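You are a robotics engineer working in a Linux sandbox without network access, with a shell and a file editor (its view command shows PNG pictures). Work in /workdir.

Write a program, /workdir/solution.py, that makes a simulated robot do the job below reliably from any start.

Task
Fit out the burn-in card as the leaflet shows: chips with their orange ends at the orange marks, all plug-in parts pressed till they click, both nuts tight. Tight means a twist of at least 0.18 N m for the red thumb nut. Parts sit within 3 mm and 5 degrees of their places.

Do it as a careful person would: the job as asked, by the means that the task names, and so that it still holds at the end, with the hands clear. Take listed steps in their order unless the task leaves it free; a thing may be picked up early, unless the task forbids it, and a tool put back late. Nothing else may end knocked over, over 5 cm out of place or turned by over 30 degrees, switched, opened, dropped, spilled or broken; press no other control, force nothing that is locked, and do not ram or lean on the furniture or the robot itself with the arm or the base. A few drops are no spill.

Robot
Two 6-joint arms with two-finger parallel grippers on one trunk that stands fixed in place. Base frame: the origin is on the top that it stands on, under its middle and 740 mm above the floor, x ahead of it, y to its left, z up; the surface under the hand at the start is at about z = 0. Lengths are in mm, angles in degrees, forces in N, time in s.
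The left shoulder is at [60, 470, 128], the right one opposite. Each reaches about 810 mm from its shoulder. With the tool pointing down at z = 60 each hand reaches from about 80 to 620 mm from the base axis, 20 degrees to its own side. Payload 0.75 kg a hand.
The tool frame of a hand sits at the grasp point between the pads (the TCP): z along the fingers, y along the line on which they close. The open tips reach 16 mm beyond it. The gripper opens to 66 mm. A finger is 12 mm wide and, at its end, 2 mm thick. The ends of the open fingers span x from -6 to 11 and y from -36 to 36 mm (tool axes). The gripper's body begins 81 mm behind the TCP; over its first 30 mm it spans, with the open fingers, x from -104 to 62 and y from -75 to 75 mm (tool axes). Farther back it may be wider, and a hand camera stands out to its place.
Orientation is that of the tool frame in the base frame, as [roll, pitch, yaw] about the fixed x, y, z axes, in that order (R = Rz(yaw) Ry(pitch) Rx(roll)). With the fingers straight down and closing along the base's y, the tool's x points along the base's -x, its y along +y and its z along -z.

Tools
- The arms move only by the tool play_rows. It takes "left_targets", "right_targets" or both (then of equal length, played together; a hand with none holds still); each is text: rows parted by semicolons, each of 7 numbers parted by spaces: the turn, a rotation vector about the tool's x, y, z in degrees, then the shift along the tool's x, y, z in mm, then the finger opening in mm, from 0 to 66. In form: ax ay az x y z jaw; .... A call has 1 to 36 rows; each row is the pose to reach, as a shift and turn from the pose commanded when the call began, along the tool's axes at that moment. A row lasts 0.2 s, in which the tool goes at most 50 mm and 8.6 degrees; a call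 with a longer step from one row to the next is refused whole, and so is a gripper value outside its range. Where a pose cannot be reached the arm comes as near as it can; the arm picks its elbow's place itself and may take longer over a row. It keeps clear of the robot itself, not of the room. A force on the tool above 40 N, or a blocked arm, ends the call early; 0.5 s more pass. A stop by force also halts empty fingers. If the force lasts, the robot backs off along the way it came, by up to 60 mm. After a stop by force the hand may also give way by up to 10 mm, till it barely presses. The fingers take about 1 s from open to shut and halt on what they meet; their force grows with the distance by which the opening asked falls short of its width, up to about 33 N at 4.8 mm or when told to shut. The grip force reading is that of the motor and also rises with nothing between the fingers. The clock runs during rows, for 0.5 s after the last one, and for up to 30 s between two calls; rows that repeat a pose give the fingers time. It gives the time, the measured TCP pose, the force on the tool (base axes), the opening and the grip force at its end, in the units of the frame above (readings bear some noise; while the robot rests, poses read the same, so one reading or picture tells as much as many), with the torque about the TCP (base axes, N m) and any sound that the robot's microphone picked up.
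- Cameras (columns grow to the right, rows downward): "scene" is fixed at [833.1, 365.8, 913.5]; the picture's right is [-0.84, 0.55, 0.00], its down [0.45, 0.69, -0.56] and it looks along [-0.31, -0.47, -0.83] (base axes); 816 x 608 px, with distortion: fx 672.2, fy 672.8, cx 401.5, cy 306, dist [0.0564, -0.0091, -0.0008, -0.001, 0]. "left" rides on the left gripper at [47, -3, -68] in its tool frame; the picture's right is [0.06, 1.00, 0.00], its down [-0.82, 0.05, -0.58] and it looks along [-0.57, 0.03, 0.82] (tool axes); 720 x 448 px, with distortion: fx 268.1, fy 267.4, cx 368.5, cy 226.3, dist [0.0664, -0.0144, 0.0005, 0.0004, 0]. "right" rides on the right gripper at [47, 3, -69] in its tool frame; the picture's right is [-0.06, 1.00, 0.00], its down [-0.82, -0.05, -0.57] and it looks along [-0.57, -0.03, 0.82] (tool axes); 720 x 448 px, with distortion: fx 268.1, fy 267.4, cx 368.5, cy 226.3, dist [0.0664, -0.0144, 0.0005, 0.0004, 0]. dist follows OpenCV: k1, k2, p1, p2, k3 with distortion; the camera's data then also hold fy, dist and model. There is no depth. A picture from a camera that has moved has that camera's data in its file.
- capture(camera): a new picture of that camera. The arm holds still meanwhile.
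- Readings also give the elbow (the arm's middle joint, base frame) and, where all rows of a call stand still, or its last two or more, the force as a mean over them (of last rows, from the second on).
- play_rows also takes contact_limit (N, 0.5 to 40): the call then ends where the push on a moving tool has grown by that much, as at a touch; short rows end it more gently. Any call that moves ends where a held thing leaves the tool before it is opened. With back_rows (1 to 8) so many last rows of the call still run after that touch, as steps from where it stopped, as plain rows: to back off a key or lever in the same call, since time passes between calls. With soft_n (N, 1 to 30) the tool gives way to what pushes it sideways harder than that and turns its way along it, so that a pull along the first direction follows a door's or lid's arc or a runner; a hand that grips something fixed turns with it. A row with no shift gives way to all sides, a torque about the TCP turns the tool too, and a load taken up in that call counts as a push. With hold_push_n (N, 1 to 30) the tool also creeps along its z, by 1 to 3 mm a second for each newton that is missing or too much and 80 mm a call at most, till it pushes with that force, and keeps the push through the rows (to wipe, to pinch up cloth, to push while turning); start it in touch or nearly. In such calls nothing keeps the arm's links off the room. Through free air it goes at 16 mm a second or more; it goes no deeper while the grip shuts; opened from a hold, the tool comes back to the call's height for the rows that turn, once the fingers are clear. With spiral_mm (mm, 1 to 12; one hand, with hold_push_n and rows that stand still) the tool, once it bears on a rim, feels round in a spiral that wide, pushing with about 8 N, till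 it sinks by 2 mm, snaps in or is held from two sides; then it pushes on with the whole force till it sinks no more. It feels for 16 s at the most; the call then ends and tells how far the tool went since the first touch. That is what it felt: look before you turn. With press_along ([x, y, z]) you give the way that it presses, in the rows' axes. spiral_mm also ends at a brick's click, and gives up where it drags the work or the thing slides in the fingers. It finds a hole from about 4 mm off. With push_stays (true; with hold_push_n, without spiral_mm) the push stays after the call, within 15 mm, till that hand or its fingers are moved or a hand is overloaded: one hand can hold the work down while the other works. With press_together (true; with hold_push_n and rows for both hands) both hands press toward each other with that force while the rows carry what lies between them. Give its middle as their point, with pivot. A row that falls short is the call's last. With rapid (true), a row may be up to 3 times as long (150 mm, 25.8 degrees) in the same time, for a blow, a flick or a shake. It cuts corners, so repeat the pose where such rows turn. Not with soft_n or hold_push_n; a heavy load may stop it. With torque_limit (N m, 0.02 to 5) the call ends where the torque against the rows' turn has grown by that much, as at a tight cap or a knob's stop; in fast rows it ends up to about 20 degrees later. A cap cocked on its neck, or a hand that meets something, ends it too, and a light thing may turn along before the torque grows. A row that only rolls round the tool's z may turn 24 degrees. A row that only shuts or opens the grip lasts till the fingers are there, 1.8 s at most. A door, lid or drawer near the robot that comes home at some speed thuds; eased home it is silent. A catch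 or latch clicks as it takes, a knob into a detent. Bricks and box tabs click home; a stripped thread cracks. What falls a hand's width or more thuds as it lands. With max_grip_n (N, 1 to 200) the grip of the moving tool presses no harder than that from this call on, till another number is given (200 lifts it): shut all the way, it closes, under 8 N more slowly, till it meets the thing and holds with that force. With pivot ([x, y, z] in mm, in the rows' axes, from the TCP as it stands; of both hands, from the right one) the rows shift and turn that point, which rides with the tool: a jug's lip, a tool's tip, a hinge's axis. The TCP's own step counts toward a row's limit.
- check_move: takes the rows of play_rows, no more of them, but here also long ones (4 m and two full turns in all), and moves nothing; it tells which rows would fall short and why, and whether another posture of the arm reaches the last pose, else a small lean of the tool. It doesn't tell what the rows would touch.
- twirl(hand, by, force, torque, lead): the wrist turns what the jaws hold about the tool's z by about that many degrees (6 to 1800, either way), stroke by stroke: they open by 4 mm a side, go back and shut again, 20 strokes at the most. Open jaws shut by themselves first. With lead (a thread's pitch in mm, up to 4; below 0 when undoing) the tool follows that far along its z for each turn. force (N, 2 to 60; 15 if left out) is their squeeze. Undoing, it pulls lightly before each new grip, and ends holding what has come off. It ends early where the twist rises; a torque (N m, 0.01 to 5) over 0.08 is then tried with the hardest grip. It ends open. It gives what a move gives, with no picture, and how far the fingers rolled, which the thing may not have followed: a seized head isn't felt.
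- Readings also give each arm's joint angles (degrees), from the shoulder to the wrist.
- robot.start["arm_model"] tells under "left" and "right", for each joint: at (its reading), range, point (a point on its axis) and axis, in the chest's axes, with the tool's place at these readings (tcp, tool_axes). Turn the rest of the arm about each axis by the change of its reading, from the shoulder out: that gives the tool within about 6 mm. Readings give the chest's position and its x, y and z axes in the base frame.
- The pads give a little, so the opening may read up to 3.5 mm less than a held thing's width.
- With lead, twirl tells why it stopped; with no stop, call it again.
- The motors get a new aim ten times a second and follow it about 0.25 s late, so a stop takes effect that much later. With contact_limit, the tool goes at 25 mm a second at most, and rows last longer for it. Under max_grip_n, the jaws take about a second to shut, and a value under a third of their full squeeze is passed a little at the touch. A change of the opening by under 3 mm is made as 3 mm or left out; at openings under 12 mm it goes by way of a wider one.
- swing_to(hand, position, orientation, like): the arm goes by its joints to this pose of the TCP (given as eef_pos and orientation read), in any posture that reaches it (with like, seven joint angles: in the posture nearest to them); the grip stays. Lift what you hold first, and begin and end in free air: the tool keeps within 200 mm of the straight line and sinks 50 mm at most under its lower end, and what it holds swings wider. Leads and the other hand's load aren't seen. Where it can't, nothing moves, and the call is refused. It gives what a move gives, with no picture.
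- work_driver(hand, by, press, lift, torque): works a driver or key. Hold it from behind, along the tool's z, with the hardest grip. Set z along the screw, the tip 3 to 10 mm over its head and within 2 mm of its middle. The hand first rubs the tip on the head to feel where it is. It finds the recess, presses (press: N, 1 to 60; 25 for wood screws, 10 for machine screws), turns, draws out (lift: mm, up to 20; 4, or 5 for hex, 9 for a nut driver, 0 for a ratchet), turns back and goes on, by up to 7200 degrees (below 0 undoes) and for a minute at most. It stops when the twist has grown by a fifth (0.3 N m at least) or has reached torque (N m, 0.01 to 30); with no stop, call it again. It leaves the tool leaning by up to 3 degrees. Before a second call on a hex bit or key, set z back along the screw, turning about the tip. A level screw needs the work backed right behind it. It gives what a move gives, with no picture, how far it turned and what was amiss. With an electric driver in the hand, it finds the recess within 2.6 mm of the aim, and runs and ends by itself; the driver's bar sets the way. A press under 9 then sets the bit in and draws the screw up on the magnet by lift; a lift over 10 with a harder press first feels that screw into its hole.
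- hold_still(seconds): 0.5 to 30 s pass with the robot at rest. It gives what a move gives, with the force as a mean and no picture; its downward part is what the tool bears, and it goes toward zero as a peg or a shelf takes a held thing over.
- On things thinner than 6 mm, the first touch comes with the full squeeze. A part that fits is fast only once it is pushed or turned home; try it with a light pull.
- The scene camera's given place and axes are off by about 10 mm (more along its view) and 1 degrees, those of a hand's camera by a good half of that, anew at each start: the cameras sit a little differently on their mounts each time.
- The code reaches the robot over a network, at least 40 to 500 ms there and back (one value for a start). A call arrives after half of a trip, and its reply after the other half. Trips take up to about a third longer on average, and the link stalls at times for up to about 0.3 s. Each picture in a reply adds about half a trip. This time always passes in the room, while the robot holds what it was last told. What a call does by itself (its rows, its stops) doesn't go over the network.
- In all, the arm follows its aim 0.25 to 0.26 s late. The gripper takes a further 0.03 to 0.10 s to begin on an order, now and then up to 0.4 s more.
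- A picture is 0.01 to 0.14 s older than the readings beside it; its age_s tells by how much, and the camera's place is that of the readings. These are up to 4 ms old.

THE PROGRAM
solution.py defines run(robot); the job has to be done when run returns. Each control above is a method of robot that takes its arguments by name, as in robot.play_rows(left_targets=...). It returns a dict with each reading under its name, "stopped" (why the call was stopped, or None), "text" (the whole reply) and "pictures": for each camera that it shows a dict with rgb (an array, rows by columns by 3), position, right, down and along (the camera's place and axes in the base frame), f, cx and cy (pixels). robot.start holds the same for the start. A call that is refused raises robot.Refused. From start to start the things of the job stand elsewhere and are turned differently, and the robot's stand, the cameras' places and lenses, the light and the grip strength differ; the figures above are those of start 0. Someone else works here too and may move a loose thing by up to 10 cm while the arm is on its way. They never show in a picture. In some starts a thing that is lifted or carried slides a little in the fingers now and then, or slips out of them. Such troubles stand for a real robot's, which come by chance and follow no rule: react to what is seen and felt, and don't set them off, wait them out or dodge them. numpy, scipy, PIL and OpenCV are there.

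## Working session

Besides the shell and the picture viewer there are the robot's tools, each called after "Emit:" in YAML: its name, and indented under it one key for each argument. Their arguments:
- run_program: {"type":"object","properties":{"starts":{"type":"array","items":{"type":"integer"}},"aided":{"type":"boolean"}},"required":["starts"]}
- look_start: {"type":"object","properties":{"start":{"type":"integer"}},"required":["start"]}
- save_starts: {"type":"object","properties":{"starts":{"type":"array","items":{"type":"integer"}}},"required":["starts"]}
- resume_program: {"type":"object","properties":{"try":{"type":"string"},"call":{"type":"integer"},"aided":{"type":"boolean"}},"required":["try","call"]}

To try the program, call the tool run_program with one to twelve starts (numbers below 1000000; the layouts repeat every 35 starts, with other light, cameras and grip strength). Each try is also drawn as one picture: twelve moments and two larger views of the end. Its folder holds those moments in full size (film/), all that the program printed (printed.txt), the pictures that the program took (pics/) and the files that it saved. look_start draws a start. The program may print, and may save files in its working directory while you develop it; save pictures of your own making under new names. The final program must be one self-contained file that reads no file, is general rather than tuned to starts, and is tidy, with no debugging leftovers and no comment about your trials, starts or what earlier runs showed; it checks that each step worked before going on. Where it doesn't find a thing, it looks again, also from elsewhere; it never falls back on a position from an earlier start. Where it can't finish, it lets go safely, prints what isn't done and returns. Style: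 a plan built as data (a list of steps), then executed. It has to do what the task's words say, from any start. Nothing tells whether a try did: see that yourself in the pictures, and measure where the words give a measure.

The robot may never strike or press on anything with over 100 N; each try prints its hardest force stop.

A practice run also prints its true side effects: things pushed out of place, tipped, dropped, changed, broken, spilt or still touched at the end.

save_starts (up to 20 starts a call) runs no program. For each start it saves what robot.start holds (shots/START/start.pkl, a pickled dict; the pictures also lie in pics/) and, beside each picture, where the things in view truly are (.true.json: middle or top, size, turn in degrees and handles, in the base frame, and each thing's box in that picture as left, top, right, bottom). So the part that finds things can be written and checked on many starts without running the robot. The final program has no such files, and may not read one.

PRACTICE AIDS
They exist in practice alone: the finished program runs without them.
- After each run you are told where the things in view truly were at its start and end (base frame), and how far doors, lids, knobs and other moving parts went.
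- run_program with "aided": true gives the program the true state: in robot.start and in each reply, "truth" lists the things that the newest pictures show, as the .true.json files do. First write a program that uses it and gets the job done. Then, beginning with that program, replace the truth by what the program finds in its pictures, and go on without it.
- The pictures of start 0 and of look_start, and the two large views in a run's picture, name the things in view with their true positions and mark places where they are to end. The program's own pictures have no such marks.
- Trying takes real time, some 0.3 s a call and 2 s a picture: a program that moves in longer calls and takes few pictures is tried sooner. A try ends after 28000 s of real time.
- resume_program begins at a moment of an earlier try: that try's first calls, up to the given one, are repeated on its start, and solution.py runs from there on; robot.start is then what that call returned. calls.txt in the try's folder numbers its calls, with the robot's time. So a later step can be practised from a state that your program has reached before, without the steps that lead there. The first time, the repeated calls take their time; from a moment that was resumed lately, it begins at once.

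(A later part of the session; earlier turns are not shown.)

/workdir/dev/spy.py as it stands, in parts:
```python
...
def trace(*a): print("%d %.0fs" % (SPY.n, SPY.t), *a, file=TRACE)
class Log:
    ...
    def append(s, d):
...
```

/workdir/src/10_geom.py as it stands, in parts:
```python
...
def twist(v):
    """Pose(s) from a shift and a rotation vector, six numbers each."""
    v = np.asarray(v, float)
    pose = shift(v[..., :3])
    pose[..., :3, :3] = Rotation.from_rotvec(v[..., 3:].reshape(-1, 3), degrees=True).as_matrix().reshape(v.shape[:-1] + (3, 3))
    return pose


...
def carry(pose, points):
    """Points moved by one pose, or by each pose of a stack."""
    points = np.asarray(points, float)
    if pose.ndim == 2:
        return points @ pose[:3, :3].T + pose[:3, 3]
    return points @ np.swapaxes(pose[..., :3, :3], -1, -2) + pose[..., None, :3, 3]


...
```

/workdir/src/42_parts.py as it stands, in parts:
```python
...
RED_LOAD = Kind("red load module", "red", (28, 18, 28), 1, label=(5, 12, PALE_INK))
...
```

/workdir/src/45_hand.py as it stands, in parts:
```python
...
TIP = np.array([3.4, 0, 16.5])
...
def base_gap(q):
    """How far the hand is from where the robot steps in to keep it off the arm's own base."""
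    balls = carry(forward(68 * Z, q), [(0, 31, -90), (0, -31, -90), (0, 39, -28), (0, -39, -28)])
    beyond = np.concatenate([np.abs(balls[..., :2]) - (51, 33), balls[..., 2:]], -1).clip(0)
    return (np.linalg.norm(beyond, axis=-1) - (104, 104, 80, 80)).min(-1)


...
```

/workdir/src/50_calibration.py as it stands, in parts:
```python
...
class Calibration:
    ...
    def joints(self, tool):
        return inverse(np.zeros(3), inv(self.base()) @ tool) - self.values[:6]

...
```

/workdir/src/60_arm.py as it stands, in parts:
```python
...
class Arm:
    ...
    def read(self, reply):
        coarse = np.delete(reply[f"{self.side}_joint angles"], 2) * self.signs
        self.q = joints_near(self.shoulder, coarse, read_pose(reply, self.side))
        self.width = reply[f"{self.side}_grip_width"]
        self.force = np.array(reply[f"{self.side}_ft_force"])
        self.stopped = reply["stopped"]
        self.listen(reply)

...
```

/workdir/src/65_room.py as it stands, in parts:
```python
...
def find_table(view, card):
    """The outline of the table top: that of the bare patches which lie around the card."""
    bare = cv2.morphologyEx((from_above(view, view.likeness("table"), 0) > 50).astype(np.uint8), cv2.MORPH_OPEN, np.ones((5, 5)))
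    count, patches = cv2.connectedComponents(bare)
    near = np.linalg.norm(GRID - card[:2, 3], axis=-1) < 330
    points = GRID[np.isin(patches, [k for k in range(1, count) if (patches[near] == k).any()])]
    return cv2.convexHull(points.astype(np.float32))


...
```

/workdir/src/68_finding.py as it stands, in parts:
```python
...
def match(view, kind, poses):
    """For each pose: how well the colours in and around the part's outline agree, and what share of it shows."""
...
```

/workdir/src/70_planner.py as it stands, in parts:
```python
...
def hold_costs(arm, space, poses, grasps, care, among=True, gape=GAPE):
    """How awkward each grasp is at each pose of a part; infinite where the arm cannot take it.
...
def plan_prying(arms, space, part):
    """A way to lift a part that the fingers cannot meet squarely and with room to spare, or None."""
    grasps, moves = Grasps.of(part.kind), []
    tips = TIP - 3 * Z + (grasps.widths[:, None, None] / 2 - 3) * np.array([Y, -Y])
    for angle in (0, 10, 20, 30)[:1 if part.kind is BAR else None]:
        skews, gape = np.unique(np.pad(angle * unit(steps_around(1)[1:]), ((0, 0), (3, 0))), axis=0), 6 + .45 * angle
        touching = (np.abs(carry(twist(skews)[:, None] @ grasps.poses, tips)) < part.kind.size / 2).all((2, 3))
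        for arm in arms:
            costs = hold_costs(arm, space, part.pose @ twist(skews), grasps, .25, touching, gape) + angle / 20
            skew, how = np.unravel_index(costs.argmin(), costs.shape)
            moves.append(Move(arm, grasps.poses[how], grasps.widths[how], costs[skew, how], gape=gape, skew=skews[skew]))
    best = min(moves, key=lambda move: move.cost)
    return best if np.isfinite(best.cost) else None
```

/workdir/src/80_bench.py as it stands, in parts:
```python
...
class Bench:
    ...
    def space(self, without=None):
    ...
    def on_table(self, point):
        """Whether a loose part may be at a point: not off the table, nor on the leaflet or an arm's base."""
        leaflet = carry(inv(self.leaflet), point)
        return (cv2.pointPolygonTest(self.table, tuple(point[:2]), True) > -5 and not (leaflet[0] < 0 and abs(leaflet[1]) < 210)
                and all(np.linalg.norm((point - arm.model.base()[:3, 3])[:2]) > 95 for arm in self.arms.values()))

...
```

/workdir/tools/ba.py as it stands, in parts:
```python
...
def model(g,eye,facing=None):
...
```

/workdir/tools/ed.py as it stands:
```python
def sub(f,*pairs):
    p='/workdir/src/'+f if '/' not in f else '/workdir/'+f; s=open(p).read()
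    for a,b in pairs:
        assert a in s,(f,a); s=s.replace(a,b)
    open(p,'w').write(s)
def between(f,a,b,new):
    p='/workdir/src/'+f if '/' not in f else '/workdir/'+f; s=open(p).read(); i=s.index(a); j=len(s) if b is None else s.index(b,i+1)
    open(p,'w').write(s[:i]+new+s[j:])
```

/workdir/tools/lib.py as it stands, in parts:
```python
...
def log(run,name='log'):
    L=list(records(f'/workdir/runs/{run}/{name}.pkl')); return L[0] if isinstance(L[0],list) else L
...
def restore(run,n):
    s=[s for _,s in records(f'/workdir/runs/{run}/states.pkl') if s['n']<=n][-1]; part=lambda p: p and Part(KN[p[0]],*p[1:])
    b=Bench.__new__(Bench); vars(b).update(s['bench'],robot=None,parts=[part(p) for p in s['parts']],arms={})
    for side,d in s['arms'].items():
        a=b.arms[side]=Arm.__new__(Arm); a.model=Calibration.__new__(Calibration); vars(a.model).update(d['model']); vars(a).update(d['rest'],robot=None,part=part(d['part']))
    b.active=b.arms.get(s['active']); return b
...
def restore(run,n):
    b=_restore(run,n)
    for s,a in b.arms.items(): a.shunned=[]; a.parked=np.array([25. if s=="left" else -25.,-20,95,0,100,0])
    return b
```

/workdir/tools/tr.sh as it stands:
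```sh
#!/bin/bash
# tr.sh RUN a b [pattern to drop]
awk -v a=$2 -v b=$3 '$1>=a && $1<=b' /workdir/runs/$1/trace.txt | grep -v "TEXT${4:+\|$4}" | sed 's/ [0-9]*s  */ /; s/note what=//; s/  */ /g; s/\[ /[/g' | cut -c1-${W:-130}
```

```bash
cd /workdir/tools; cat > e_.py <<'EOF'
from ed import *
sub('65_room.py',('"""The outline of the table top: that of the bare patches which lie around the card."""','"""The corners of the table top: the rectangle around the bare patches that lie near the card."""'),
('return cv2.convexHull(points.astype(np.float32))','return cv2.boxPoints(cv2.minAreaRect(points.astype(np.float32)))'))
sub('70_planner.py',('(0, 10, 20, 30)[:1','(0, 10, 20, 30, 40)[:1'),
('''            costs = hold_costs(arm, space, part.pose @ twist(skews), grasps, .25, touching, gape) + angle / 20
''','''            costs = hold_costs(arm, space, part.pose @ twist(skews), grasps, .25, touching, gape) + (angle + tipping) / 30
'''),
('''        for arm in arms:
            costs = hold_costs(arm, space, part.pose @ twist(skews)''','''        tipping = np.linalg.norm(skews[:, 3:] @ part.pose[:2, :3].T, axis=1, keepdims=True)
        for arm in arms:
            costs = hold_costs(arm, space, part.pose @ twist(skews)'''))
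EOF
python3 e_.py; cat > e_.py <<'EOF'
from lib import *
for run,n in (('030_start100',1101),('028_start65',1103),('026_start30',999)):
    b=restore(run,n); part=[p for p in b.parts if p.kind is RED_LOAD][0]; t=time.time()
    m=plan_prying(list(b.arms.values()),b.space(part),part); T=part.pose@twist(m.skew)@m.grasp; q=m.arm.model.joints(T); print(m.cost,part.pose[:3,:3]@m.skew[3:],m.width,T[:3,2],T[:3,1],carry(T,TIP)-part.pose[:3,3],q,base_gap(q),time.time()-t)
b.table=cv2.boxPoints(cv2.minAreaRect(b.table)); print(b.table,b.on_table(np.array([631,-520,15.])))
EOF
python3 e_.py; W=140 ./tr.sh 030_start83 670 715 "refit\|label"; W=140 ./tr.sh 030_start110 1205 1300 "refit\|label"
```

```text
2.0536323062599546 [ -0.   0. -40.] 28.0 [-0.64  0.3  -0.71] [0.42 0.91 0.  ] [ 5.45 -2.51 -0.  ] [  1.4   11.24 135.76  16.12  77.13  17.21] 18.034957969819004 0.9160454273223877
2.2662254241008686 [  0.1  -0.1 -40. ] 28.0 [-0.64  0.29 -0.71] [ 0.42  0.91 -0.  ] [ 2.73 -1.26 -2.99] [  2.06  11.4  136.25  16.07  76.3   17.22] 16.053269814920725 0.5155277252197266
2.0169272108392122 [  0.   0. -40.] 28.0 [-0.64  0.29 -0.71] [0.42 0.91 0.  ] [ 5.45 -2.5   0.  ] [  1.59  11.25 135.69  16.    77.15  17.21] 18.339860437823404 0.48248934745788574
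[[  42.85  503.29]
 [  52.72 -711.16]
 [ 689.27 -705.99]
 [ 679.39  508.47]] True
670 hold [1. 0.1 -1.5 -0. -2.7 0. ] [1. 0.1 -1.5 -0. -3. 0. ] [(27, 30), (28, 30)]
670 touch below=2.6 corner=1.9 error=[1.8 -1. -2.6 -0.1 0.8 -0.1] clicked=False
679 hold [0.7 0.2 -1.1 0.1 -2.4 -0.1] [0.8 0.1 -1.2 0. -2.5 -0. ] [(25, 30), (25, 30)]
679 card [0.3 -1.1 0.3 0. 0.2 -0.1] 86 98
689 hold [0.6 0.2 -1. 0.1 -2.1 -0.2] [1. 0.1 -1.5 -0. -3. 0. ] [(28, 30), (27, 30)]
689 card [0. -1.1 0.2 -0. 0.1 -0. ] 82 96
694 hold [0.7 0.2 -1. 0.1 -2.1 -0.2] [1.1 0.1 -1.6 0. -3. -0. ] [(28, 30), (26, 30)]
694 card [0.4 -0.8 0.1 -0.1 0.1 -0.1] 84 99
701 hold [0.9 0.1 -1.4 0.1 -2.5 -0.1] [0.9 0.1 -1.5 0. -2.8 -0. ] [(27, 30), (28, 30)]
701 card [0.4 -0.8 0.1 0.1 0.1 -0. ] 82 95
707 hold [0.8 0.1 -1.3 0.1 -2.2 -0.1] [1. 0.1 -1.5 0. -2.9 -0. ] [(26, 30), (27, 30)]
707 card [0.3 -1. 0.1 -0. 0.1 -0. ] 85 100
711 MISHAP the clamp bar does not line up with its place
711 == recover
715 hold [0.7 0.2 -1.1 0.1 -2.4 -0.1] [0.7 0.1 -1.2 0.1 -2.4 -0.1] [(30, 30), (29, 30)]
1207 hold [0.5 0.1 2.3 0.1 -0.3 -0. ] [0.4 0.3 2.9 -0.1 -2.1 -0.2] [(26, 28), (33, 35)]
1207 card [-0. 1.2 -0.6 0.4 0.1 0.1] 62 75
1210 line hop=(0, 0) error=[0.8 0.1 3.8 0.2 -0.3 -0.2]
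1213 touch below=-0.7 error=[-0. 0.7 0.7 0.7 0.2 -0.2]
1215 hold [0.8 0. 1.9 0.2 -0.2 -0. ] [-0.2 0.3 2.2 0.1 5.1 -0.1] [(17, 21), (17, 21)]
1215 touch below=-0.6 corner=-0.7 error=[0.1 0.8 0.6 0.9 0.1 -0.2] clicked=False
1220 hold [0.5 0.1 2.1 0.3 0. -0.1] [0.4 0.2 2.8 0. -2.3 -0.2] [(23, 28), (33, 36)]
1220 card [0.3 1.2 -0.7 0.4 0. 0.1] 61 79
1225 line hop=(1, 0) error=[1.7 -0.1 1.1 0.1 -0.9 -0.2]
1227 touch below=-0.9 error=[1.6 0.1 0.9 0.2 -0.5 -0.6]
1229 hold [0.7 0. 1.9 0.4 0. -0.1] [0.7 0.2 1.3 0.2 17.5 -0.2] [(17, 21), (19, 28)]
1229 touch below=-0.7 corner=-0.8 error=[1.4 0.1 0.7 0.3 -0.3 -0.6] clicked=False
1233 hold [0.4 0.2 2.5 0. -0.3 -0.1] [0.4 0.2 2.9 0. -2.1 -0.2] [(26, 28), (34, 35)]
1233 card [0.1 1.3 -0.8 0.4 0. 0.2] 63 77
1238 line hop=(-1, 0) error=[-0.2 0.3 0.8 -0.4 -0.3 -0. ]
1241 touch below=0.9 error=[-0.4 0.2 -0.9 -0.4 0.1 -0.3]
1243 hold [0. 0.2 1.8 0.2 0.3 -0.2] [0.7 0.4 1.3 0.2 12.6 -0.1] [(12, 19), (17, 19)]
1243 touch below=1.8 corner=-0.7 error=[-0.3 0.4 -1.8 -0.2 0.4 -0.8] clicked=False
1251 hold [1.3 0.1 -1.9 0.1 0.4 0.1] [0.4 -0.2 0.8 0.1 -9.4 -0.1] [(21, 28), (26, 28)]
1251 card [-0. 1.3 -0.7 0.3 0.1 -0. ] 61 83
1251 MISHAP the white load module has slid too far in the fingers
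1251 == recover
1255 hold [1.3 0.2 -1.9 -0. 0.6 0.2] [1.8 -0.2 1.5 0.1 -3.8 -0. ] [(19, 28), (23, 28)]
1257 hold [1.4 0.2 -1.9 -0. 0.7 0.2] [0.7 -0.1 0.7 -0.1 -2. 0.2] [(21, 28), (25, 28)]
1267 down error=[2.4 -1.7 -0.6 0.5 0.5 -1.4] left=-0.3
1270 == white load module at R3
1272 move white load module [357.6 -280. 8.8] z [0.5 -0.9 -0. ] right w28 [0. 0. -3.] 45>45 c2.6 [421. -363. 22.]
1286 pick error=[0.3 0. 0.5 -0.4 -0.9 -0.1] depth=12.3
1290 hold [-0.3 0.2 -0.4 -0.1 -0.1 0.3] [-0.3 0.2 -0.4 -0.1 -0.1 0.3] [(24, 24), (24, 24)]
1296 down error=[-1.6 0.5 -0.2 -0.1 0.4 -0. ] left=-0.1
```

```bash
cd /workdir/tools; cat > stances.py <<'EOF'
import glob,re,sys,numpy as np,collections
one,two,cnt=[],[],collections.Counter()
for run in sorted(sum((glob.glob(f'/workdir/runs/{p}*') for p in sys.argv[1:]),[])):
    for blk in open(run+'/trace.txt').read().split(' == ')[1:]:
        if not re.match('(re)?check [RFJK]',blk): continue
        for seg in blk.split('straighten'):
            S=[np.array(m[0].split(),float).tolist()+[int(m[1]),int(m[2])] for m in re.findall(r'stance off=\[(.*?)\] hits=(\d+) seen=(\d+)',seg)]
            if S: one.append(S[0]); two+=S[1:]; cnt[len(S)]+=1
for A in (np.array(one),np.array(two)): print(len(A),'z',np.percentile(A[:,2],[0,5,50,95,99,100]).round(1),'xy',np.percentile(np.hypot(A[:,0],A[:,1]),[50,95,100]).round(1),'lean',np.percentile(np.hypot(A[:,3],A[:,4]),[50,90,95,100]).round(1),'share',np.percentile(A[:,6]/A[:,7],[0,5,50]).round(2))
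print(cnt)
EOF
python3 stances.py 030; grep -h "crack\|thud\|pop" ../runs/030*/trace.txt ../runs/028*/trace.txt | cut -c1-150 | head; grep -h "twists" ../runs/030_start7[39]/trace.txt | cut -c1-150
```

```text
223 z [-1.7 -1.   0.1  1.1  1.9  3.4] xy [0.3 0.9 1.6] lean [1.1 2.7 3.5 9.6] share [0.61 0.79 0.93]
58 z [-0.4 -0.2  0.2  0.6  0.9  1. ] xy [0.2 0.8 1.1] lean [1.3 2.3 2.7 5.7] share [0.64 0.72 0.88]
Counter({1: 165, 2: 58})
193 363s TEXT play_rows ['heard: pop']
769 1260s   note what=twists twists=[0.0, 0.08, 0.09, 0.07, 0.15, 0.12, 0.09, 0.02, 0.03, 0.07, 0.07, 0.1, 0.12, 0.12, 0.14, 0.13, 0.27, 0.27, 0.4] er
805 1309s   note what=twists twists=[0.0, 0.03, 0.08, 0.14, 0.05, 0.12, 0.13, 0.1, 0.16, 0.19, 0.19, 0.2, 0.26, 0.15, 0.14, 0.2, 0.18, 0.22, 0.7] erro
839 1360s   note what=twists twists=[0.0, 0.2, 0.48] error=[ 0.4 -0.   1.3]
854 1380s   note what=twists twists=[0.0, 0.63] error=[-0.9 -0.2  1. ]
817 1342s   note what=twists twists=[0.0, 0.17, 0.14, 0.13, 0.1, 0.1, 0.08, 0.08, 0.07, 0.08, 0.08, 0.17, 0.14, 0.14, 0.15, 0.18, 0.23, 0.27, 0.34, 0.
864 1409s   note what=twists twists=[0.0, 0.09, 0.13, 0.14, 0.14, 0.15, 0.14, 0.14, 0.18, 0.16, 0.2, 0.3, 0.17, 0.26, 0.23, 0.21, 0.2, 0.2, 0.19, 0.2,
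885 1440s   note what=twists twists=[0.0, 0.59] error=[-0.  -0.1  1. ]
908 1477s   note what=twists twists=[0.0, 0.33, 0.64] error=[1.1 0.6 0.5]
```

```bash
cd /workdir/tools; cat > twists.py <<'EOF'
import glob,re,sys,numpy as np,collections
rows=[]
for run in sorted(sum((glob.glob(f'/workdir/runs/{p}*') for p in sys.argv[1:]),[])):
    D=collections.defaultdict(list)
    for blk in open(run+'/trace.txt').read().split(' == ')[1:]:
        m=re.match(r'(re)?tighten the nut at (S.)',blk)
        if m: D[m[2]]+=[eval(t) for t in re.findall(r'twists=(\[.*?\])',blk)]
    for k,v in D.items():
        free=np.median([x for t in v[:1] for x in t[1:-2]] or [0]); rows.append((max(t[-1] for t in v)-free,free,[t[-1] for t in v],run[-11:],k))
rows.sort(key=lambda r:r[0])
for r in rows[:8]+rows[-3:]: print('%.2f free %.2f'%r[:2],*r[2:])
print(len(rows),max(max(r[2]) for r in rows))
EOF
python3 twists.py 026 028 030; grep -l crack ../runs/*/trace.txt
```

```text
0.13 free 0.35 [0.48] 028_start65 S2
0.15 free 0.31 [0.4, 0.46] 026_start30 S1
0.16 free 0.28 [0.43, 0.44] 030_start76 S1
0.20 free 0.19 [0.39, 0.39] 028_start39 S1
0.25 free 0.18 [0.39, 0.43] 028_start71 S1
0.29 free 0.23 [0.26, 0.49, 0.51] 026_start62 S1
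0.30 free 0.18 [0.48, 0.38] 028_start54 S1
0.33 free 0.08 [0.37, 0.39, 0.41] 028_start42 S2
0.70 free -0.02 [-0.06, 0.41, 0.68] 026_start36 S2
0.72 free 0.07 [0.07, 0.41, 0.79] 028_start71 S2
0.77 free 0.14 [0.44, 0.91] 026_start32 S1
72 0.91
```

```bash
cd /workdir; for r in 030_start76 026_start30 028_start39 028_start71; do echo $r; grep -h "twists\|== .*tighten" runs/$r/trace.txt | sed 's/.*twists=//; s/.*== //; s/0\././g; s/, / /g' | cut -c1-190; done; cd tools; cat > e_.py <<'EOF'
from lib import *
C=log('030_start76','calls')
for d in C:
    if 'wind<tighten' in d['extra']: print(d['n'],d['side'][0],'aim %.1f q %.1f'%(d['aims'][-1][5],d['q'][5]),'T',d['torque'],'F',d['force'],d['width'])
EOF
python3 e_.py | tail -42
```

```text
030_start76
tighten the nut at S2
[.0 .11 .22 .21 .15 .12 .1 .13 .09 .05 .06 .15 .16 .19 .18 .17 .12 .12 .13 .08 .11 .08] error=[-1.3  .3  3.3]
[.0 .15 .25 .29 .29 .29 .35 .39] error=[ 1.   .7 -1.5]
tighten the nut at S1
[.0 .09 .2 .24 .21 .26 .3 .29 .37 .36 .36 .38 .43] error=[ .1  .4 -.3]
retighten the nut at S2
[.0 .25 .55] error=[-.1  1.9  .6]
retighten the nut at S1
[.0 .35 .28 .44] error=[ 2.2 -.3  .8]
026_start30
tighten the nut at S2
tighten the nut at S2
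[.0 .14 .19 .22 .24 .33 .36 .38 .35 .37 .41] error=[ 1.1 -.8  .2]
tighten the nut at S1
[.0 .2 .31 .3 .26 .34 .33 .34 .35 .4] error=[-.3 -.3  .4]
retighten the nut at S2
[.0 .63] error=[-.1 -.3  .7]
retighten the nut at S1
[.0 .46] error=[-.9  .2 -.3]
028_start39
tighten the nut at S2
[.0 .08 .01 .1 .06 .02 .05 .1 .06 .06 .04 .05 .11 .1 .07 .07 .06 .12 .2] error=[ .6  .  -2.8]
[.0 .22 .29 .36 .41] error=[-.1 -1.  -2.5]
tighten the nut at S1
[.0 .07 .08 .12 .17 .12 .19 .15 .16 .18 .22 .16 .21 .24 .23 .24 .29 .29 .33 .3 .3 .39] error=[-.3 -.3 -.5]
retighten the nut at S2
[.0 .76] error=[ .8 -1.  -1.4]
retighten the nut at S1
[.0 .36 .39] error=[.3 .4 .5]
028_start71
tighten the nut at S2
[.0 .03 .07 .11 .09 .09 .09 .06 .1 .05 .07 .02 .08 .09 .07 .07 .06 .05 .07] error=[-.  -.2 -2.5]
[.0 .15 .21 .33 .31 .37 .41] error=[-.6 -.9 -2.9]
tighten the nut at S1
[.0 .09 .15 .16 .17 .11 .14 .14 .19 .22 .18 .26 .27 .29 .33 .3 .35 .39] error=[-.1  .4 -1.2]
retighten the nut at S2
[.0 .28 .79] error=[.4 .1 .3]
retighten the nut at S1
[.0 .38 .29 .38 .43] error=[-1.5  .9 -.9]
1191 l aim -111.5 q -112.3 T [0.11, 0.28, 0.06] F [ 0.8 -0.8  0.3] 27.4
1192 l aim -96.6 q -97.3 T [0.53, 0.5, 0.02] F [ 5.4 -4.7  0. ] 27.7
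1193 l aim -80.3 q -80.9 T [-0.11, -0.11, 0.11] F [-11.7  13.9  -9.7] 27.7
1194 l aim -63.3 q -64.0 T [0.02, 0.2, 0.05] F [-3.7  4.  -3.2] 27.7
1195 l aim -47.4 q -47.9 T [0.01, 0.01, 0.08] F [ 3.  -3.3 -0.9] 27.6
1196 l aim -29.8 q -30.1 T [0.4, 0.26, -0.01] F [  9.8 -12.    4.6] 27.3
1197 l aim -10.5 q -10.8 T [-0.28, -0.21, 0.11] F [-6.5  7.7 -6.1] 27.0
1198 l aim 8.5 q 7.7 T [-0.37, -0.06, 0.12] F [-6.6  7.8 -6.7] 26.7
1199 l aim 23.5 q 22.7 T [0.2, 0.47, 0.03] F [ 5.2 -6.8  0.4] 26.7
1200 l aim 38.1 q 37.1 T [-0.27, 0.3, 0.11] F [-6.2  7.1 -5.2] 26.9
1201 l aim 51.4 q 50.3 T [-0.4, 0.35, 0.08] F [-9.4 11.5 -7. ] 27.0
1202 l aim 64.8 q 63.9 T [-0.23, 0.18, 0.1] F [-4.1  6.2 -5.8] 27.2
1203 l aim 78.7 q 78.0 T [-0.35, -0.02, 0.1] F [-12.7  16.   -9.4] 27.2
1204 l aim 95.0 q 94.3 T [-0.06, 0.21, 0.09] F [-10.3  12.4  -7.1] 27.3
1205 l aim 111.2 q 110.4 T [0.19, 0.32, 0.02] F [ 4.9 -5.5  2.2] 27.3
1206 l aim 126.9 q 126.5 T [0.06, 0.19, 0.03] F [ 10.  -11.6   2.9] 27.3
1207 l aim 144.9 q 144.2 T [-0.31, 0.03, 0.08] F [-2.7  5.1 -2.7] 27.2
1208 l aim 160.0 q 159.5 T [0.29, 0.29, 0.01] F [  9.2 -10.1   4.1] 26.9
1214 l aim -152.0 q -152.9 T [-0.19, 0.4, 0.05] F [ 2.7 -3.2  0. ] 27.2
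1215 l aim -137.2 q -138.7 T [-0.41, 0.42, 0.15] F [-2.3  2.   0.2] 27.2
1216 l aim -127.0 q -128.7 T [0.02, 0.89, 0.1] F [-0.4  1.8 -1.9] 27.2
1217 l aim -118.5 q -120.2 T [0.37, 0.74, 0.09] F [ 10.2 -11.8   4.2] 27.3
1218 l aim -110.0 q -111.6 T [-0.17, 0.32, 0.21] F [-10.7  11.6  -5.9] 27.4
1219 l aim -101.3 q -103.3 T [0.22, 0.48, 0.16] F [-2.6  1.5 -2.1] 27.6
1220 l aim -95.3 q -97.5 T [0.41, 0.46, 0.2] F [ 0.9 -1.   0.2] 27.7
1245 r aim -152.0 q -152.6 T [0.01, 0.21, 0.09] F [0.8 1.2 0.5] 26.9
1246 r aim -134.4 q -135.6 T [-0.12, 0.28, 0.17] F [4.9 2.9 4.3] 26.9
1247 r aim -121.7 q -123.1 T [-0.22, 0.24, 0.13] F [ 2.4  1.  -0.5] 26.9
1248 r aim -110.7 q -112.0 T [-0.3, 0.3, 0.17] F [3.  2.5 2.1] 26.7
1249 r aim -98.7 q -100.3 T [0.0, 0.24, 0.24] F [ 1.4 -0.4 -0.5] 26.7
1250 r aim -88.9 q -90.7 T [-0.25, 0.33, 0.24] F [3.1 2.5 0.7] 26.7
1251 r aim -80.9 q -82.6 T [0.12, 0.06, 0.26] F [-1.3 -2.6  0.1] 26.7
1252 r aim -72.1 q -74.3 T [-0.07, 0.28, 0.32] F [ 1.6  0.9 -0.1] 26.7
1253 r aim -67.0 q -69.1 T [0.02, 0.08, 0.32] F [-0.3 -0.3 -0.1] 26.7
1254 r aim -61.6 q -63.8 T [0.01, 0.03, 0.37] F [-0.1 -0.4  0.1] 26.7
1255 r aim -56.4 q -58.6 T [0.01, 0.15, 0.35] F [ 0.4 -0.3  0.4] 26.7
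1256 r aim -51.7 q -54.2 T [-0.13, 0.37, 0.36] F [5.5 2.3 1.1] 26.7
1275 l aim -152.0 q -153.5 T [-0.4, 0.02, 0.16] F [-12.2  14.9  -6.2] 28.1
1276 l aim -141.8 q -144.9 T [0.14, 0.42, 0.37] F [ 5.2 -7.   2.5] 26.9
1297 r aim -152.0 q -154.1 T [0.09, -0.1, 0.35] F [ 0.9 -0.2  0.2] 28.0
1298 r aim -146.1 q -147.8 T [0.12, -0.17, 0.26] F [-1.2 -2.2 -0.5] 27.2
1299 r aim -137.2 q -139.8 T [0.14, -0.05, 0.37] F [-0.1 -2.1 -0.6] 26.7
```

```bash
cd /workdir; cat src/87_fitting.py; cat src/88_nuts.py
```

```text
# ---------------------------------------------------------------- fitting parts to the card

GAP = 3.5  # how far over a rim or a stud a part is lined up
HOPS = ((0, 0), (0, 0), (1, 0), (-1, 0), (0, .9), (0, -.9), (1, .9), (-1, -.9), (1, -.9), (-1, .9), (2, 0), (-2, 0))
HELD_PUSHES = (14, 18, 21, 24)
LEANS = (3, 3.3, 3.7), (4.3, 4.3)  # the degrees that pass from one look at a part to the next: at first, and after a mishap
BARE_PUSHES = ((12, 18, 24, 30), (12, 20, 38), (12, 20, 48))  # three tries, as a stop by force may cut one short


def line_up(bench, arm, card, seat, rim):
    """Holds the part just over a rim that lies that high above its seat. Gives the card's pose as it was last seen."""
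    for _ in range(5):
        view, before = arm.capture(), arm.tool
        sight_hold(bench, arm, view)
        card, q = sight_card(bench, arm, view, card), arm.model.joints(bench.card @ seat @ inv(arm.hold))
        if not (arm.reaches(q) and bench.space().clearance(arm.model.frames(q), finger_points(arm.width), 0) > -2.5):
            raise Mishap(f"the {arm.part.kind.name} has slid too far in the fingers")
        arm.approach(shift(0, 0, rim) @ card @ seat @ inv(arm.hold), foot_of(arm), GAP)
        if apart(before, arm.tool)[0] < 4:
            return card
    raise Mishap(f"the {arm.part.kind.name} does not line up with its place")


def proud(arm, place):
    """How far the held part's highest corner is from being down at a place."""
    return (arm.part.kind.solid(arm.tool @ arm.hold) - arm.part.kind.solid(place))[:, 2].max()


def entries(bench, arm, seat, rim, push=0):
    """Lowers the held part past a rim, feeling for the way in. Yields its place whenever it seems to have entered."""
    card, depth = bench.card, 4 if push else np.clip(rim - 4, 6, 11)
    bring(bench, arm, card @ seat, rim + 22)
    for along, across in HOPS:
        card = line_up(bench, arm, card, seat, rim)
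        place, tool, foot = card @ seat, card @ seat @ inv(arm.hold), foot_of(arm)
        floor, sideways = carry(tool, foot)[2], unit(tool[:3, 1] * (1, 1, 0))
        tool = shift(across * sideways + along * np.cross(sideways, Z) + rim * Z) @ tool
        arm.trim(tool, foot, turning=min(2, arm.part.kind.size[0] / 57))
        LOG.append(dict(tag="line", hop=(along, across), error=offset(tool @ shift(foot), arm.tool @ shift(foot))))
        arm.lower(floor + rim - depth, foot)
        touch, aim = arm.height(foot) - floor, arm.aim
        LOG.append(dict(tag="touch", below=rim - touch, error=offset(tool @ shift(foot), arm.tool @ shift(foot))))
        if touch > rim + 5:
            arm.part.oriented = False
            bench.lost.append(place[:3, 3])
            raise Mishap(f"the {arm.part.kind.name} meets something over its place")
        if push:
            arm.press(arm.tool, push, foot)
        sight_hold(bench, arm, arm.capture())
        LOG.append(dict(tag="touch", below=rim - arm.height(foot) + floor, corner=rim - proud(arm, place), error=offset(tool @ shift(foot), arm.tool @ shift(foot)), clicked=arm.clicked))
        if arm.clicked or proud(arm, place) < rim - (.7 if push else min(.45 * depth, 3.5)):
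            yield place
        arm.ease(aim, rest=0)
        arm.hang(floor + rim + GAP, foot)


def press_home(arm, point, pushes):
    """Presses harder and harder, till a click is heard, the tool strays, or the force is too much for the arm."""
    contact = arm.tool
    with contextlib.suppress(Mishap):
        for force in pushes:
            if arm.clicked or arm.part and np.linalg.norm(arm.force) > 35:
                break
            arm.press(contact, force, point, 3 if arm.part else 1)
            strayed = carry(arm.tool, point) - carry(contact, point)
            LOG.append(dict(tag="press", force=force, strayed=strayed, read=arm.force, clicked=arm.clicked))
            if np.linalg.norm(strayed[:2]) > 1.8 or strayed[2] < -8:
                break


def sight_seat(bench, arm, view, part, seat):
    """Measures a part on the card. Gives how it is nudged off its seat, or None where it is not there."""
    card = sight_card(bench, arm, view, bench.card)
    part.pose = card @ inv(bench.card) @ part.pose
    seen = measure(bench, part, view, (1.5, 1.5, .7, .5, .5, 2))
    part.pose = bench.card @ inv(card) @ (part.pose if seen is None else seen)
    LOG.append(dict(tag="off", error=None if seen is None else offset(card @ seat, seen)))
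    return None if seen is None else offset(card @ seat, seen)


def sits_right(bench, part, seat, views):
    """Whether a part sits right, by the last picture or else by new ones. If it does not, it counts as loose."""
    for fresh in (not views, True, True):
        if fresh:
            look_anew(bench, part.pose[:3, 3], 150, views)
        part.pose = bench.card @ seat
        off = sight_seat(bench, bench.active, views[-1], part, seat)
        if off is not None and np.linalg.norm(off[:3]) < 2.5 and np.linalg.norm(off[3:5 + (part.kind is not NUT)]) < 4:
            return True
    bench.unfit(part)
    return False


def poise(bench, part, grasps, care, gape=GAPE):
    """Brings an open hand over a part on the card, for the best of some grasps. Gives the arm, that grasp, and the card as seen."""
    arms = list(bench.arms.values())
    costs = np.array([hold_costs(arm, bench.space(part), part.pose[None], grasps, care, gape=gape)[0] for arm in arms])
    if np.isinf(costs).all():
        raise Mishap(f"no hand can get at the {part.kind.name}")
    which, how = np.unravel_index(costs.argmin(), costs.shape)
    arm = bench.use(arms[which].side)
    arm.travel(arm.model.joints(shift(0, 0, HOVER) @ part.pose @ grasps.poses[how]), bench.space(), OPEN)
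    return arm, how, sight_card(bench, arm, arm.capture(), bench.card)


def tamp(bench, part, seat):
    """Presses a part that stands in its socket with the shut fingertips. Tells whether it is home.

    A click between two calls goes unheard, so a part that is fully down and bears the hardest push is home, too.
    """
    pokes = Grasps.pokes(part.kind)
    arm, how, card = poise(bench, part, pokes, 2.)
    tool, arm.clicked, down = card @ inv(bench.card) @ part.pose @ pokes.poses[how], False, False
    home = carry(tool, TIP)[2] - offset(bench.card @ seat, part.pose)[2]
    arm.grip(0)
    for pushes in BARE_PUSHES:
        arm.approach(tool, TIP, 6)
        arm.trim(tool, TIP, .5)
        left = arm.lower(home - 4, TIP) - 4
        LOG.append(dict(tag="note", what="tamp", over=left, lean=np.degrees(np.arccos(-tool[2, 2]))))
        if standing := -2 < left < 4.8:
            down |= abs(left) < 1.3
            press_home(arm, TIP, pushes)
        arm.relax()
        if arm.clicked or not standing:
            break
        arm.rise(12, 8)
        arm.regain_aim()
    with contextlib.suppress(Mishap):
        arm.rise(HOVER, 8)
    return arm.clicked or down


def found_in(bench, step):
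    """The part that already stands in a step's place, the right way round; or None."""
    seats = bench.card @ step.seat @ step.kind.equals
    for part in loose_parts(bench, seats[0])[:1]:
        if part.kind is step.kind and apart(part.pose, seats[0])[0] < 10 and inspect(bench, part):
            off = offset(seats, part.pose)
            if ((np.linalg.norm(off[:, :2], axis=1) < 2.5) & (np.linalg.norm(off[:, 3:], axis=1) < 6)).any():
                return part
    return None


def insert(bench, step):
    """Sets a part into its socket and presses it till it clicks, with bare fingertips if the grip does not manage."""
    arm, seat = fetch(bench, step.kind, step.seat)
    for place in entries(bench, arm, seat, step.rim, 10):
        press_home(arm, foot_of(arm), HELD_PUSHES)
        left = proud(arm, place)
        LOG.append(dict(tag="note", what="pressed", left=left, clicked=arm.clicked))
        if arm.clicked or left < min(4.5, step.rim - 1.5):
            if step.kind.slim and not (arm.clicked or bench.retrying()):
                break  # it may only seem to be in, and would then topple; a new grasp will tell
            part = let_go(bench, arm, shift(0, 0, 0 if arm.clicked else left) @ bench.card @ seat)
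            if arm.clicked or tamp(bench, part, seat):
                return part
            part.oriented = False
            break
    raise Mishap(f"the {step.kind.name} does not click into {step.name}")


def plug_in(bench, step):
    part = found_in(bench, step)
    if part is None or not tamp(bench, part, step.seat):
        part = insert(bench, step)
    part.pose, part.site, part.seat = bench.card @ step.seat, step.name, step.seat


def lean_of(pose):
    return np.degrees(np.arccos(min(pose[2, 2], 1)))


def sight_stance(bench, part):
    """The pose in the card's frame of a plugged-in part, which can lean about its foot. If it is not there, it counts as loose."""
    kind, lever, views, on_card = part.kind, np.eye(6), [], []
    lever[0, 4], lever[1, 3] = np.radians([-kind.foot, kind.foot])
    spread = lever @ np.diag([.8, .8, 1, 5, 5, 2]) ** 2 @ lever.T
    starts = nudge(part.seat, np.pad(steps_around(6, (1, 1, 0)), ((0, 0), (3, 0))) @ lever.T)

    def over_socket(eye):
        edges = kind.edges(eye)
        return edges.only(edges.points[:, 2] > kind.foot + 8)

    for count in range(4):
        look_anew(bench, part.pose[:3, 3], 135, views)
        card = sight_card(bench, bench.active, views[-1], bench.card)
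        on_card.append(bench.unobstructed(views[-1], part))
        on_card[-1].pose = inv(card) @ views[-1].pose
        fit = best_fit(on_card[-2:], over_socket, starts, spread, (4, 3, 2, 2), 1, least=4., prior=part.seat)
        LOG.append(dict(tag="note", what="stance", off=offset(part.seat, fit.pose), hits=fit.hits, seen=fit.seen))
        if fit.hits > 18 and fit.share > (.6 if count else .8) and (count or lean_of(fit.pose) < 2):
            return fit.pose
    bench.unfit(part)
    raise Mishap(f"the {kind.name} is not in its socket")


def straighten(bench, part, stance):
    """Grips a part that leans in its socket, and moves the hand till it stands upright. Pads square it best by its leaning sides."""
    grasps, gape = Grasps.of(part.kind), GAPE - 2
    squaring = np.abs((part.seat @ grasps.poses)[:, :2, 1] @ unit(stance[:2, 2]))
    arm, how, card = poise(bench, part, Grasps(grasps.poses, grasps.widths, grasps.flaws - 2 * squaring), 1., gape)
    grasp, width = grasps.poses[how], grasps.widths[how]
    aside = carry(stance @ grasp, TIP) - carry(part.seat @ grasp, TIP)
    close_on(arm, part, card @ stance, card @ shift(aside * (1, 1, 0)) @ part.seat @ grasp, Z, width, gape)
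    arm.press(card @ part.seat @ inv(centred(inv(arm.tool) @ card @ stance, grasp)), 15, TIP)
    LOG.append(dict(tag="note", what="straighten", side=arm.side, width=width, squaring=squaring[how], error=offset(card @ part.seat @ inv(centred(inv(card @ shift(aside * (1, 1, 0)) @ part.seat @ grasp) @ card @ stance, grasp)) @ shift(TIP), arm.tool @ shift(TIP))))
    arm.relax()
    arm.grip(width + gape)
    arm.rise(HOVER, 8)


def set_upright(bench, step):
    """A part can click home leaning, or be brushed later."""
    part = bench.fitted(step.after)
    for allowed in LEANS[bench.retrying()]:
        stance = sight_stance(bench, part)
        if lean_of(stance) < allowed:
            return
        straighten(bench, part, stance)
    raise Mishap(f"the {part.kind.name} leans in its socket")


def lower_on(bench, step):
    """Lowers a part over what is to keep it in place, lets go, and sees that it sits right."""
    arm, seat = fetch(bench, step.kind, step.seat)
    for place in entries(bench, arm, seat, step.rim):
        foot, tool = foot_of(arm), place @ inv(arm.hold)
        if (left := arm.height(foot) - carry(tool, foot)[2]) > 10:
            descend(arm, tool, Z, left, foot)
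        arm.lower(carry(tool, foot)[2] - 3, foot)
        LOG.append(dict(tag="note", what="laid", left=proud(arm, place), error=offset(place, arm.tool @ arm.hold)))
        if offset(place, arm.tool @ arm.hold)[2] < 2.5:
            part = let_go(bench, arm, bench.card @ seat)
            if sits_right(bench, part, seat, [arm.capture()]):
                return part
            break
    raise Mishap(f"the {step.kind.name} does not go down at {step.name}")


def lay_on(bench, step):
    part = found_in(bench, step)
    if part is None or not sits_right(bench, part, step.seat, []):
        part = lower_on(bench, step)
    part.site, part.seat = step.name, step.seat


def check_sinks(bench, _):
    """Nothing holds the heat sinks down yet, and later they cannot be put right."""
    for part in [part for part in bench.parts if part.kind is SINK and part.site]:
        if not sits_right(bench, part, part.seat, []):
            raise Mishap("a heat sink has shifted")


# ---------------------------------------------------------------- turning the nuts

ROLL = np.eye(6)[5]
STROKE = (-160., 160.)  # of the wrist's roll
FREE_TURN = 1900.  # brings a nut to just over the bar; with both there, the bar stays level as they are tightened
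TIGHT = .38  # N m at the wrist, whose own friction takes up to a quarter of that
AXLE = TIP * Z  # the point between the fingertips that the roll leaves in place
AXLE_HEIGHT = 79.5  # there the pads cover a nut all its way down, and clear the bar


def stand_over(bench, nut):
    """Sets open fingers around a nut on its stud, as upright as an arm can, with the wrist's roll on the stud's axis."""
    lean, azimuth = (v.ravel() for v in np.meshgrid(np.arange(0, 17, 2), np.arange(0, 360, 20)))
    stances = shift(.3 * (lean[:, None] - 10).clip(0) * Z) @ turn(2, azimuth) @ turn(1, 180 + lean) @ shift(-AXLE)
    stud, space, options = (*STUDS[nut.site], AXLE_HEIGHT), bench.space(nut), []
    for arm in bench.arms.values():
        q = arm.model.joints(shift(carry(bench.card, stud)) @ stances) * (1 - ROLL)
        for k in np.nonzero(within_limits(q, 4))[0]:
            options.append((lean[k] + 20 * stretch(q[k]) + 8 * ramp(q[k, 4], 30, 8) + 4 * arm.aversion(q[k] + STROKE[0] * ROLL), arm, q[k]))
    for _, arm, q in sorted(options, key=lambda option: option[0]):
        frames = arm.model.frames(q + np.arange(0, 360, 30)[:, None] * ROLL)
        if (space.clearance(frames, finger_points(NUT.size[0] + GAPE)[:1], 0) > 0).all():
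            break
    else:
        raise Mishap("no hand can stand over the nut")
    arm, q = bench.use(arm.side), q + STROKE[0] * ROLL
    stance = shift(-carry(bench.card, stud)) @ arm.model.tool(q)
    arm.travel(q - 6 * SHOULDER, bench.space(), OPEN)
    tool = shift(carry(sight_card(bench, arm, arm.capture(), bench.card), stud)) @ stance
    LOG.append(dict(tag="note", what="stance", side=arm.side, q=q, lean=np.degrees(np.arccos(np.clip(-tool[2, 2], -1, 1)))))
    arm.approach(tool, AXLE, 22, NUT.size[0] + GAPE)
    if descend(arm, tool, Z, 18, AXLE) > 4:
        raise Mishap("the fingers met something beside the nut")
    return arm, tool


def astray(arm, tool):
    """Whether the fingertips are too far from where a stance has them."""
    error = carry(arm.tool, AXLE) - carry(tool, AXLE)
    LOG.append(dict(tag="note", what="axle", error=error))
    return np.linalg.norm(error[:2]) > 2 or not -2.5 < error[2] < 1.5


def clasp(bench, arm, tool, nut, squeeze):
    """Winds the open hand back for a stroke, clear of the bar, and shuts it on the nut."""
    height = carry(tool, AXLE)[2]
    if arm.height(AXLE) < height - 2.5:
        arm.hang(height, AXLE)
    wind(arm, STROKE[0])
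    for tries in range(6):
        if not astray(arm, tool):
            break
        arm.hang(height, AXLE)
        if tries or astray(arm, tool):
            arm.trim(tool, AXLE, .6, 0.)
    else:
        raise Mishap("the hand does not keep its place at the nut")
    arm.grip(0, squeeze)
    if abs(arm.width - NUT.size[0]) > 5:
        if arm.width < NUT.size[0] / 2 and not nut.turned:
            bench.forget(nut)
        unhand(arm)
        raise Mishap("the fingers did not close on the nut as they should")


def wind(arm, angle):
    """Rolls the wrist's aim to an angle, the other joints slack lest they sag. Gives the twist that is left, in N m."""
    arm.play([np.where(ROLL, roll, arm.slack()) for roll in (arm.aim, angle)], rest=1)
    return np.radians(arm.aim - arm.q - arm.lag(arm.q, True))[5] * arm.STIFFNESS[5]


def unhand(arm):
    arm.play([np.where(ROLL, arm.q, arm.aim)])
    arm.grip(NUT.size[0] + GAPE - 2)


def run_down(bench, step):
    """Turns a nut down its stud, with a grip so light that it slips if the nut meets the bar early."""
    nut = bench.fitted(step.after)
    while nut.turned < FREE_TURN:
        arm, tool = stand_over(bench, nut)
        while nut.turned < FREE_TURN and arm.aim_known:
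            clasp(bench, arm, tool, nut, 4)
            with contextlib.suppress(Mishap):
                wind(arm, min(STROKE[1], STROKE[0] + FREE_TURN - nut.turned + 20))
            nut.turned += max(arm.q[5] - STROKE[0], 120)
            LOG.append(dict(tag="note", what="stroke", width=arm.width, turned=nut.turned))
            unhand(arm)
        arm.rise(HOVER, 8)


def tighten(bench, step):
    """Turns a nut on in short steps, with the hardest grip, till it takes the full twist; and sees that it is down."""
    nut = bench.fitted(step.after)
    arm, tool = stand_over(bench, nut)
    for _ in range(10):
        clasp(bench, arm, tool, nut, 200)
        twists = [0.]
        while (holding := arm.width > NUT.size[0] - 5) and twists[-1] < TIGHT and arm.aim[5] < STROKE[1]:
            onward = np.clip(45 * (TIGHT + .1 - twists[-1]), 4, 20) if len(twists) > 1 else 8
            twists.append(wind(arm, min(arm.aim[5] + onward, STROKE[1])))
        clear_of_bar = arm.height(AXLE) > carry(tool, AXLE)[2] - 4
        LOG.append(dict(tag="note", what="twists", twists=np.round(twists, 2).tolist(), error=carry(arm.tool, AXLE) - carry(tool, AXLE)))
        unhand(arm)
        if twists[-1] >= TIGHT and holding and clear_of_bar:
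            break
    else:
        raise Mishap("the nut does not get tight")
    arm.rise(HOVER, 8)
    nut.pose = bench.card @ step.seat
    off = sight_seat(bench, arm, arm.capture(), nut, step.seat)
    if off is not None and off[2] > 3:
        raise Mishap("the nut binds before it is down")
```

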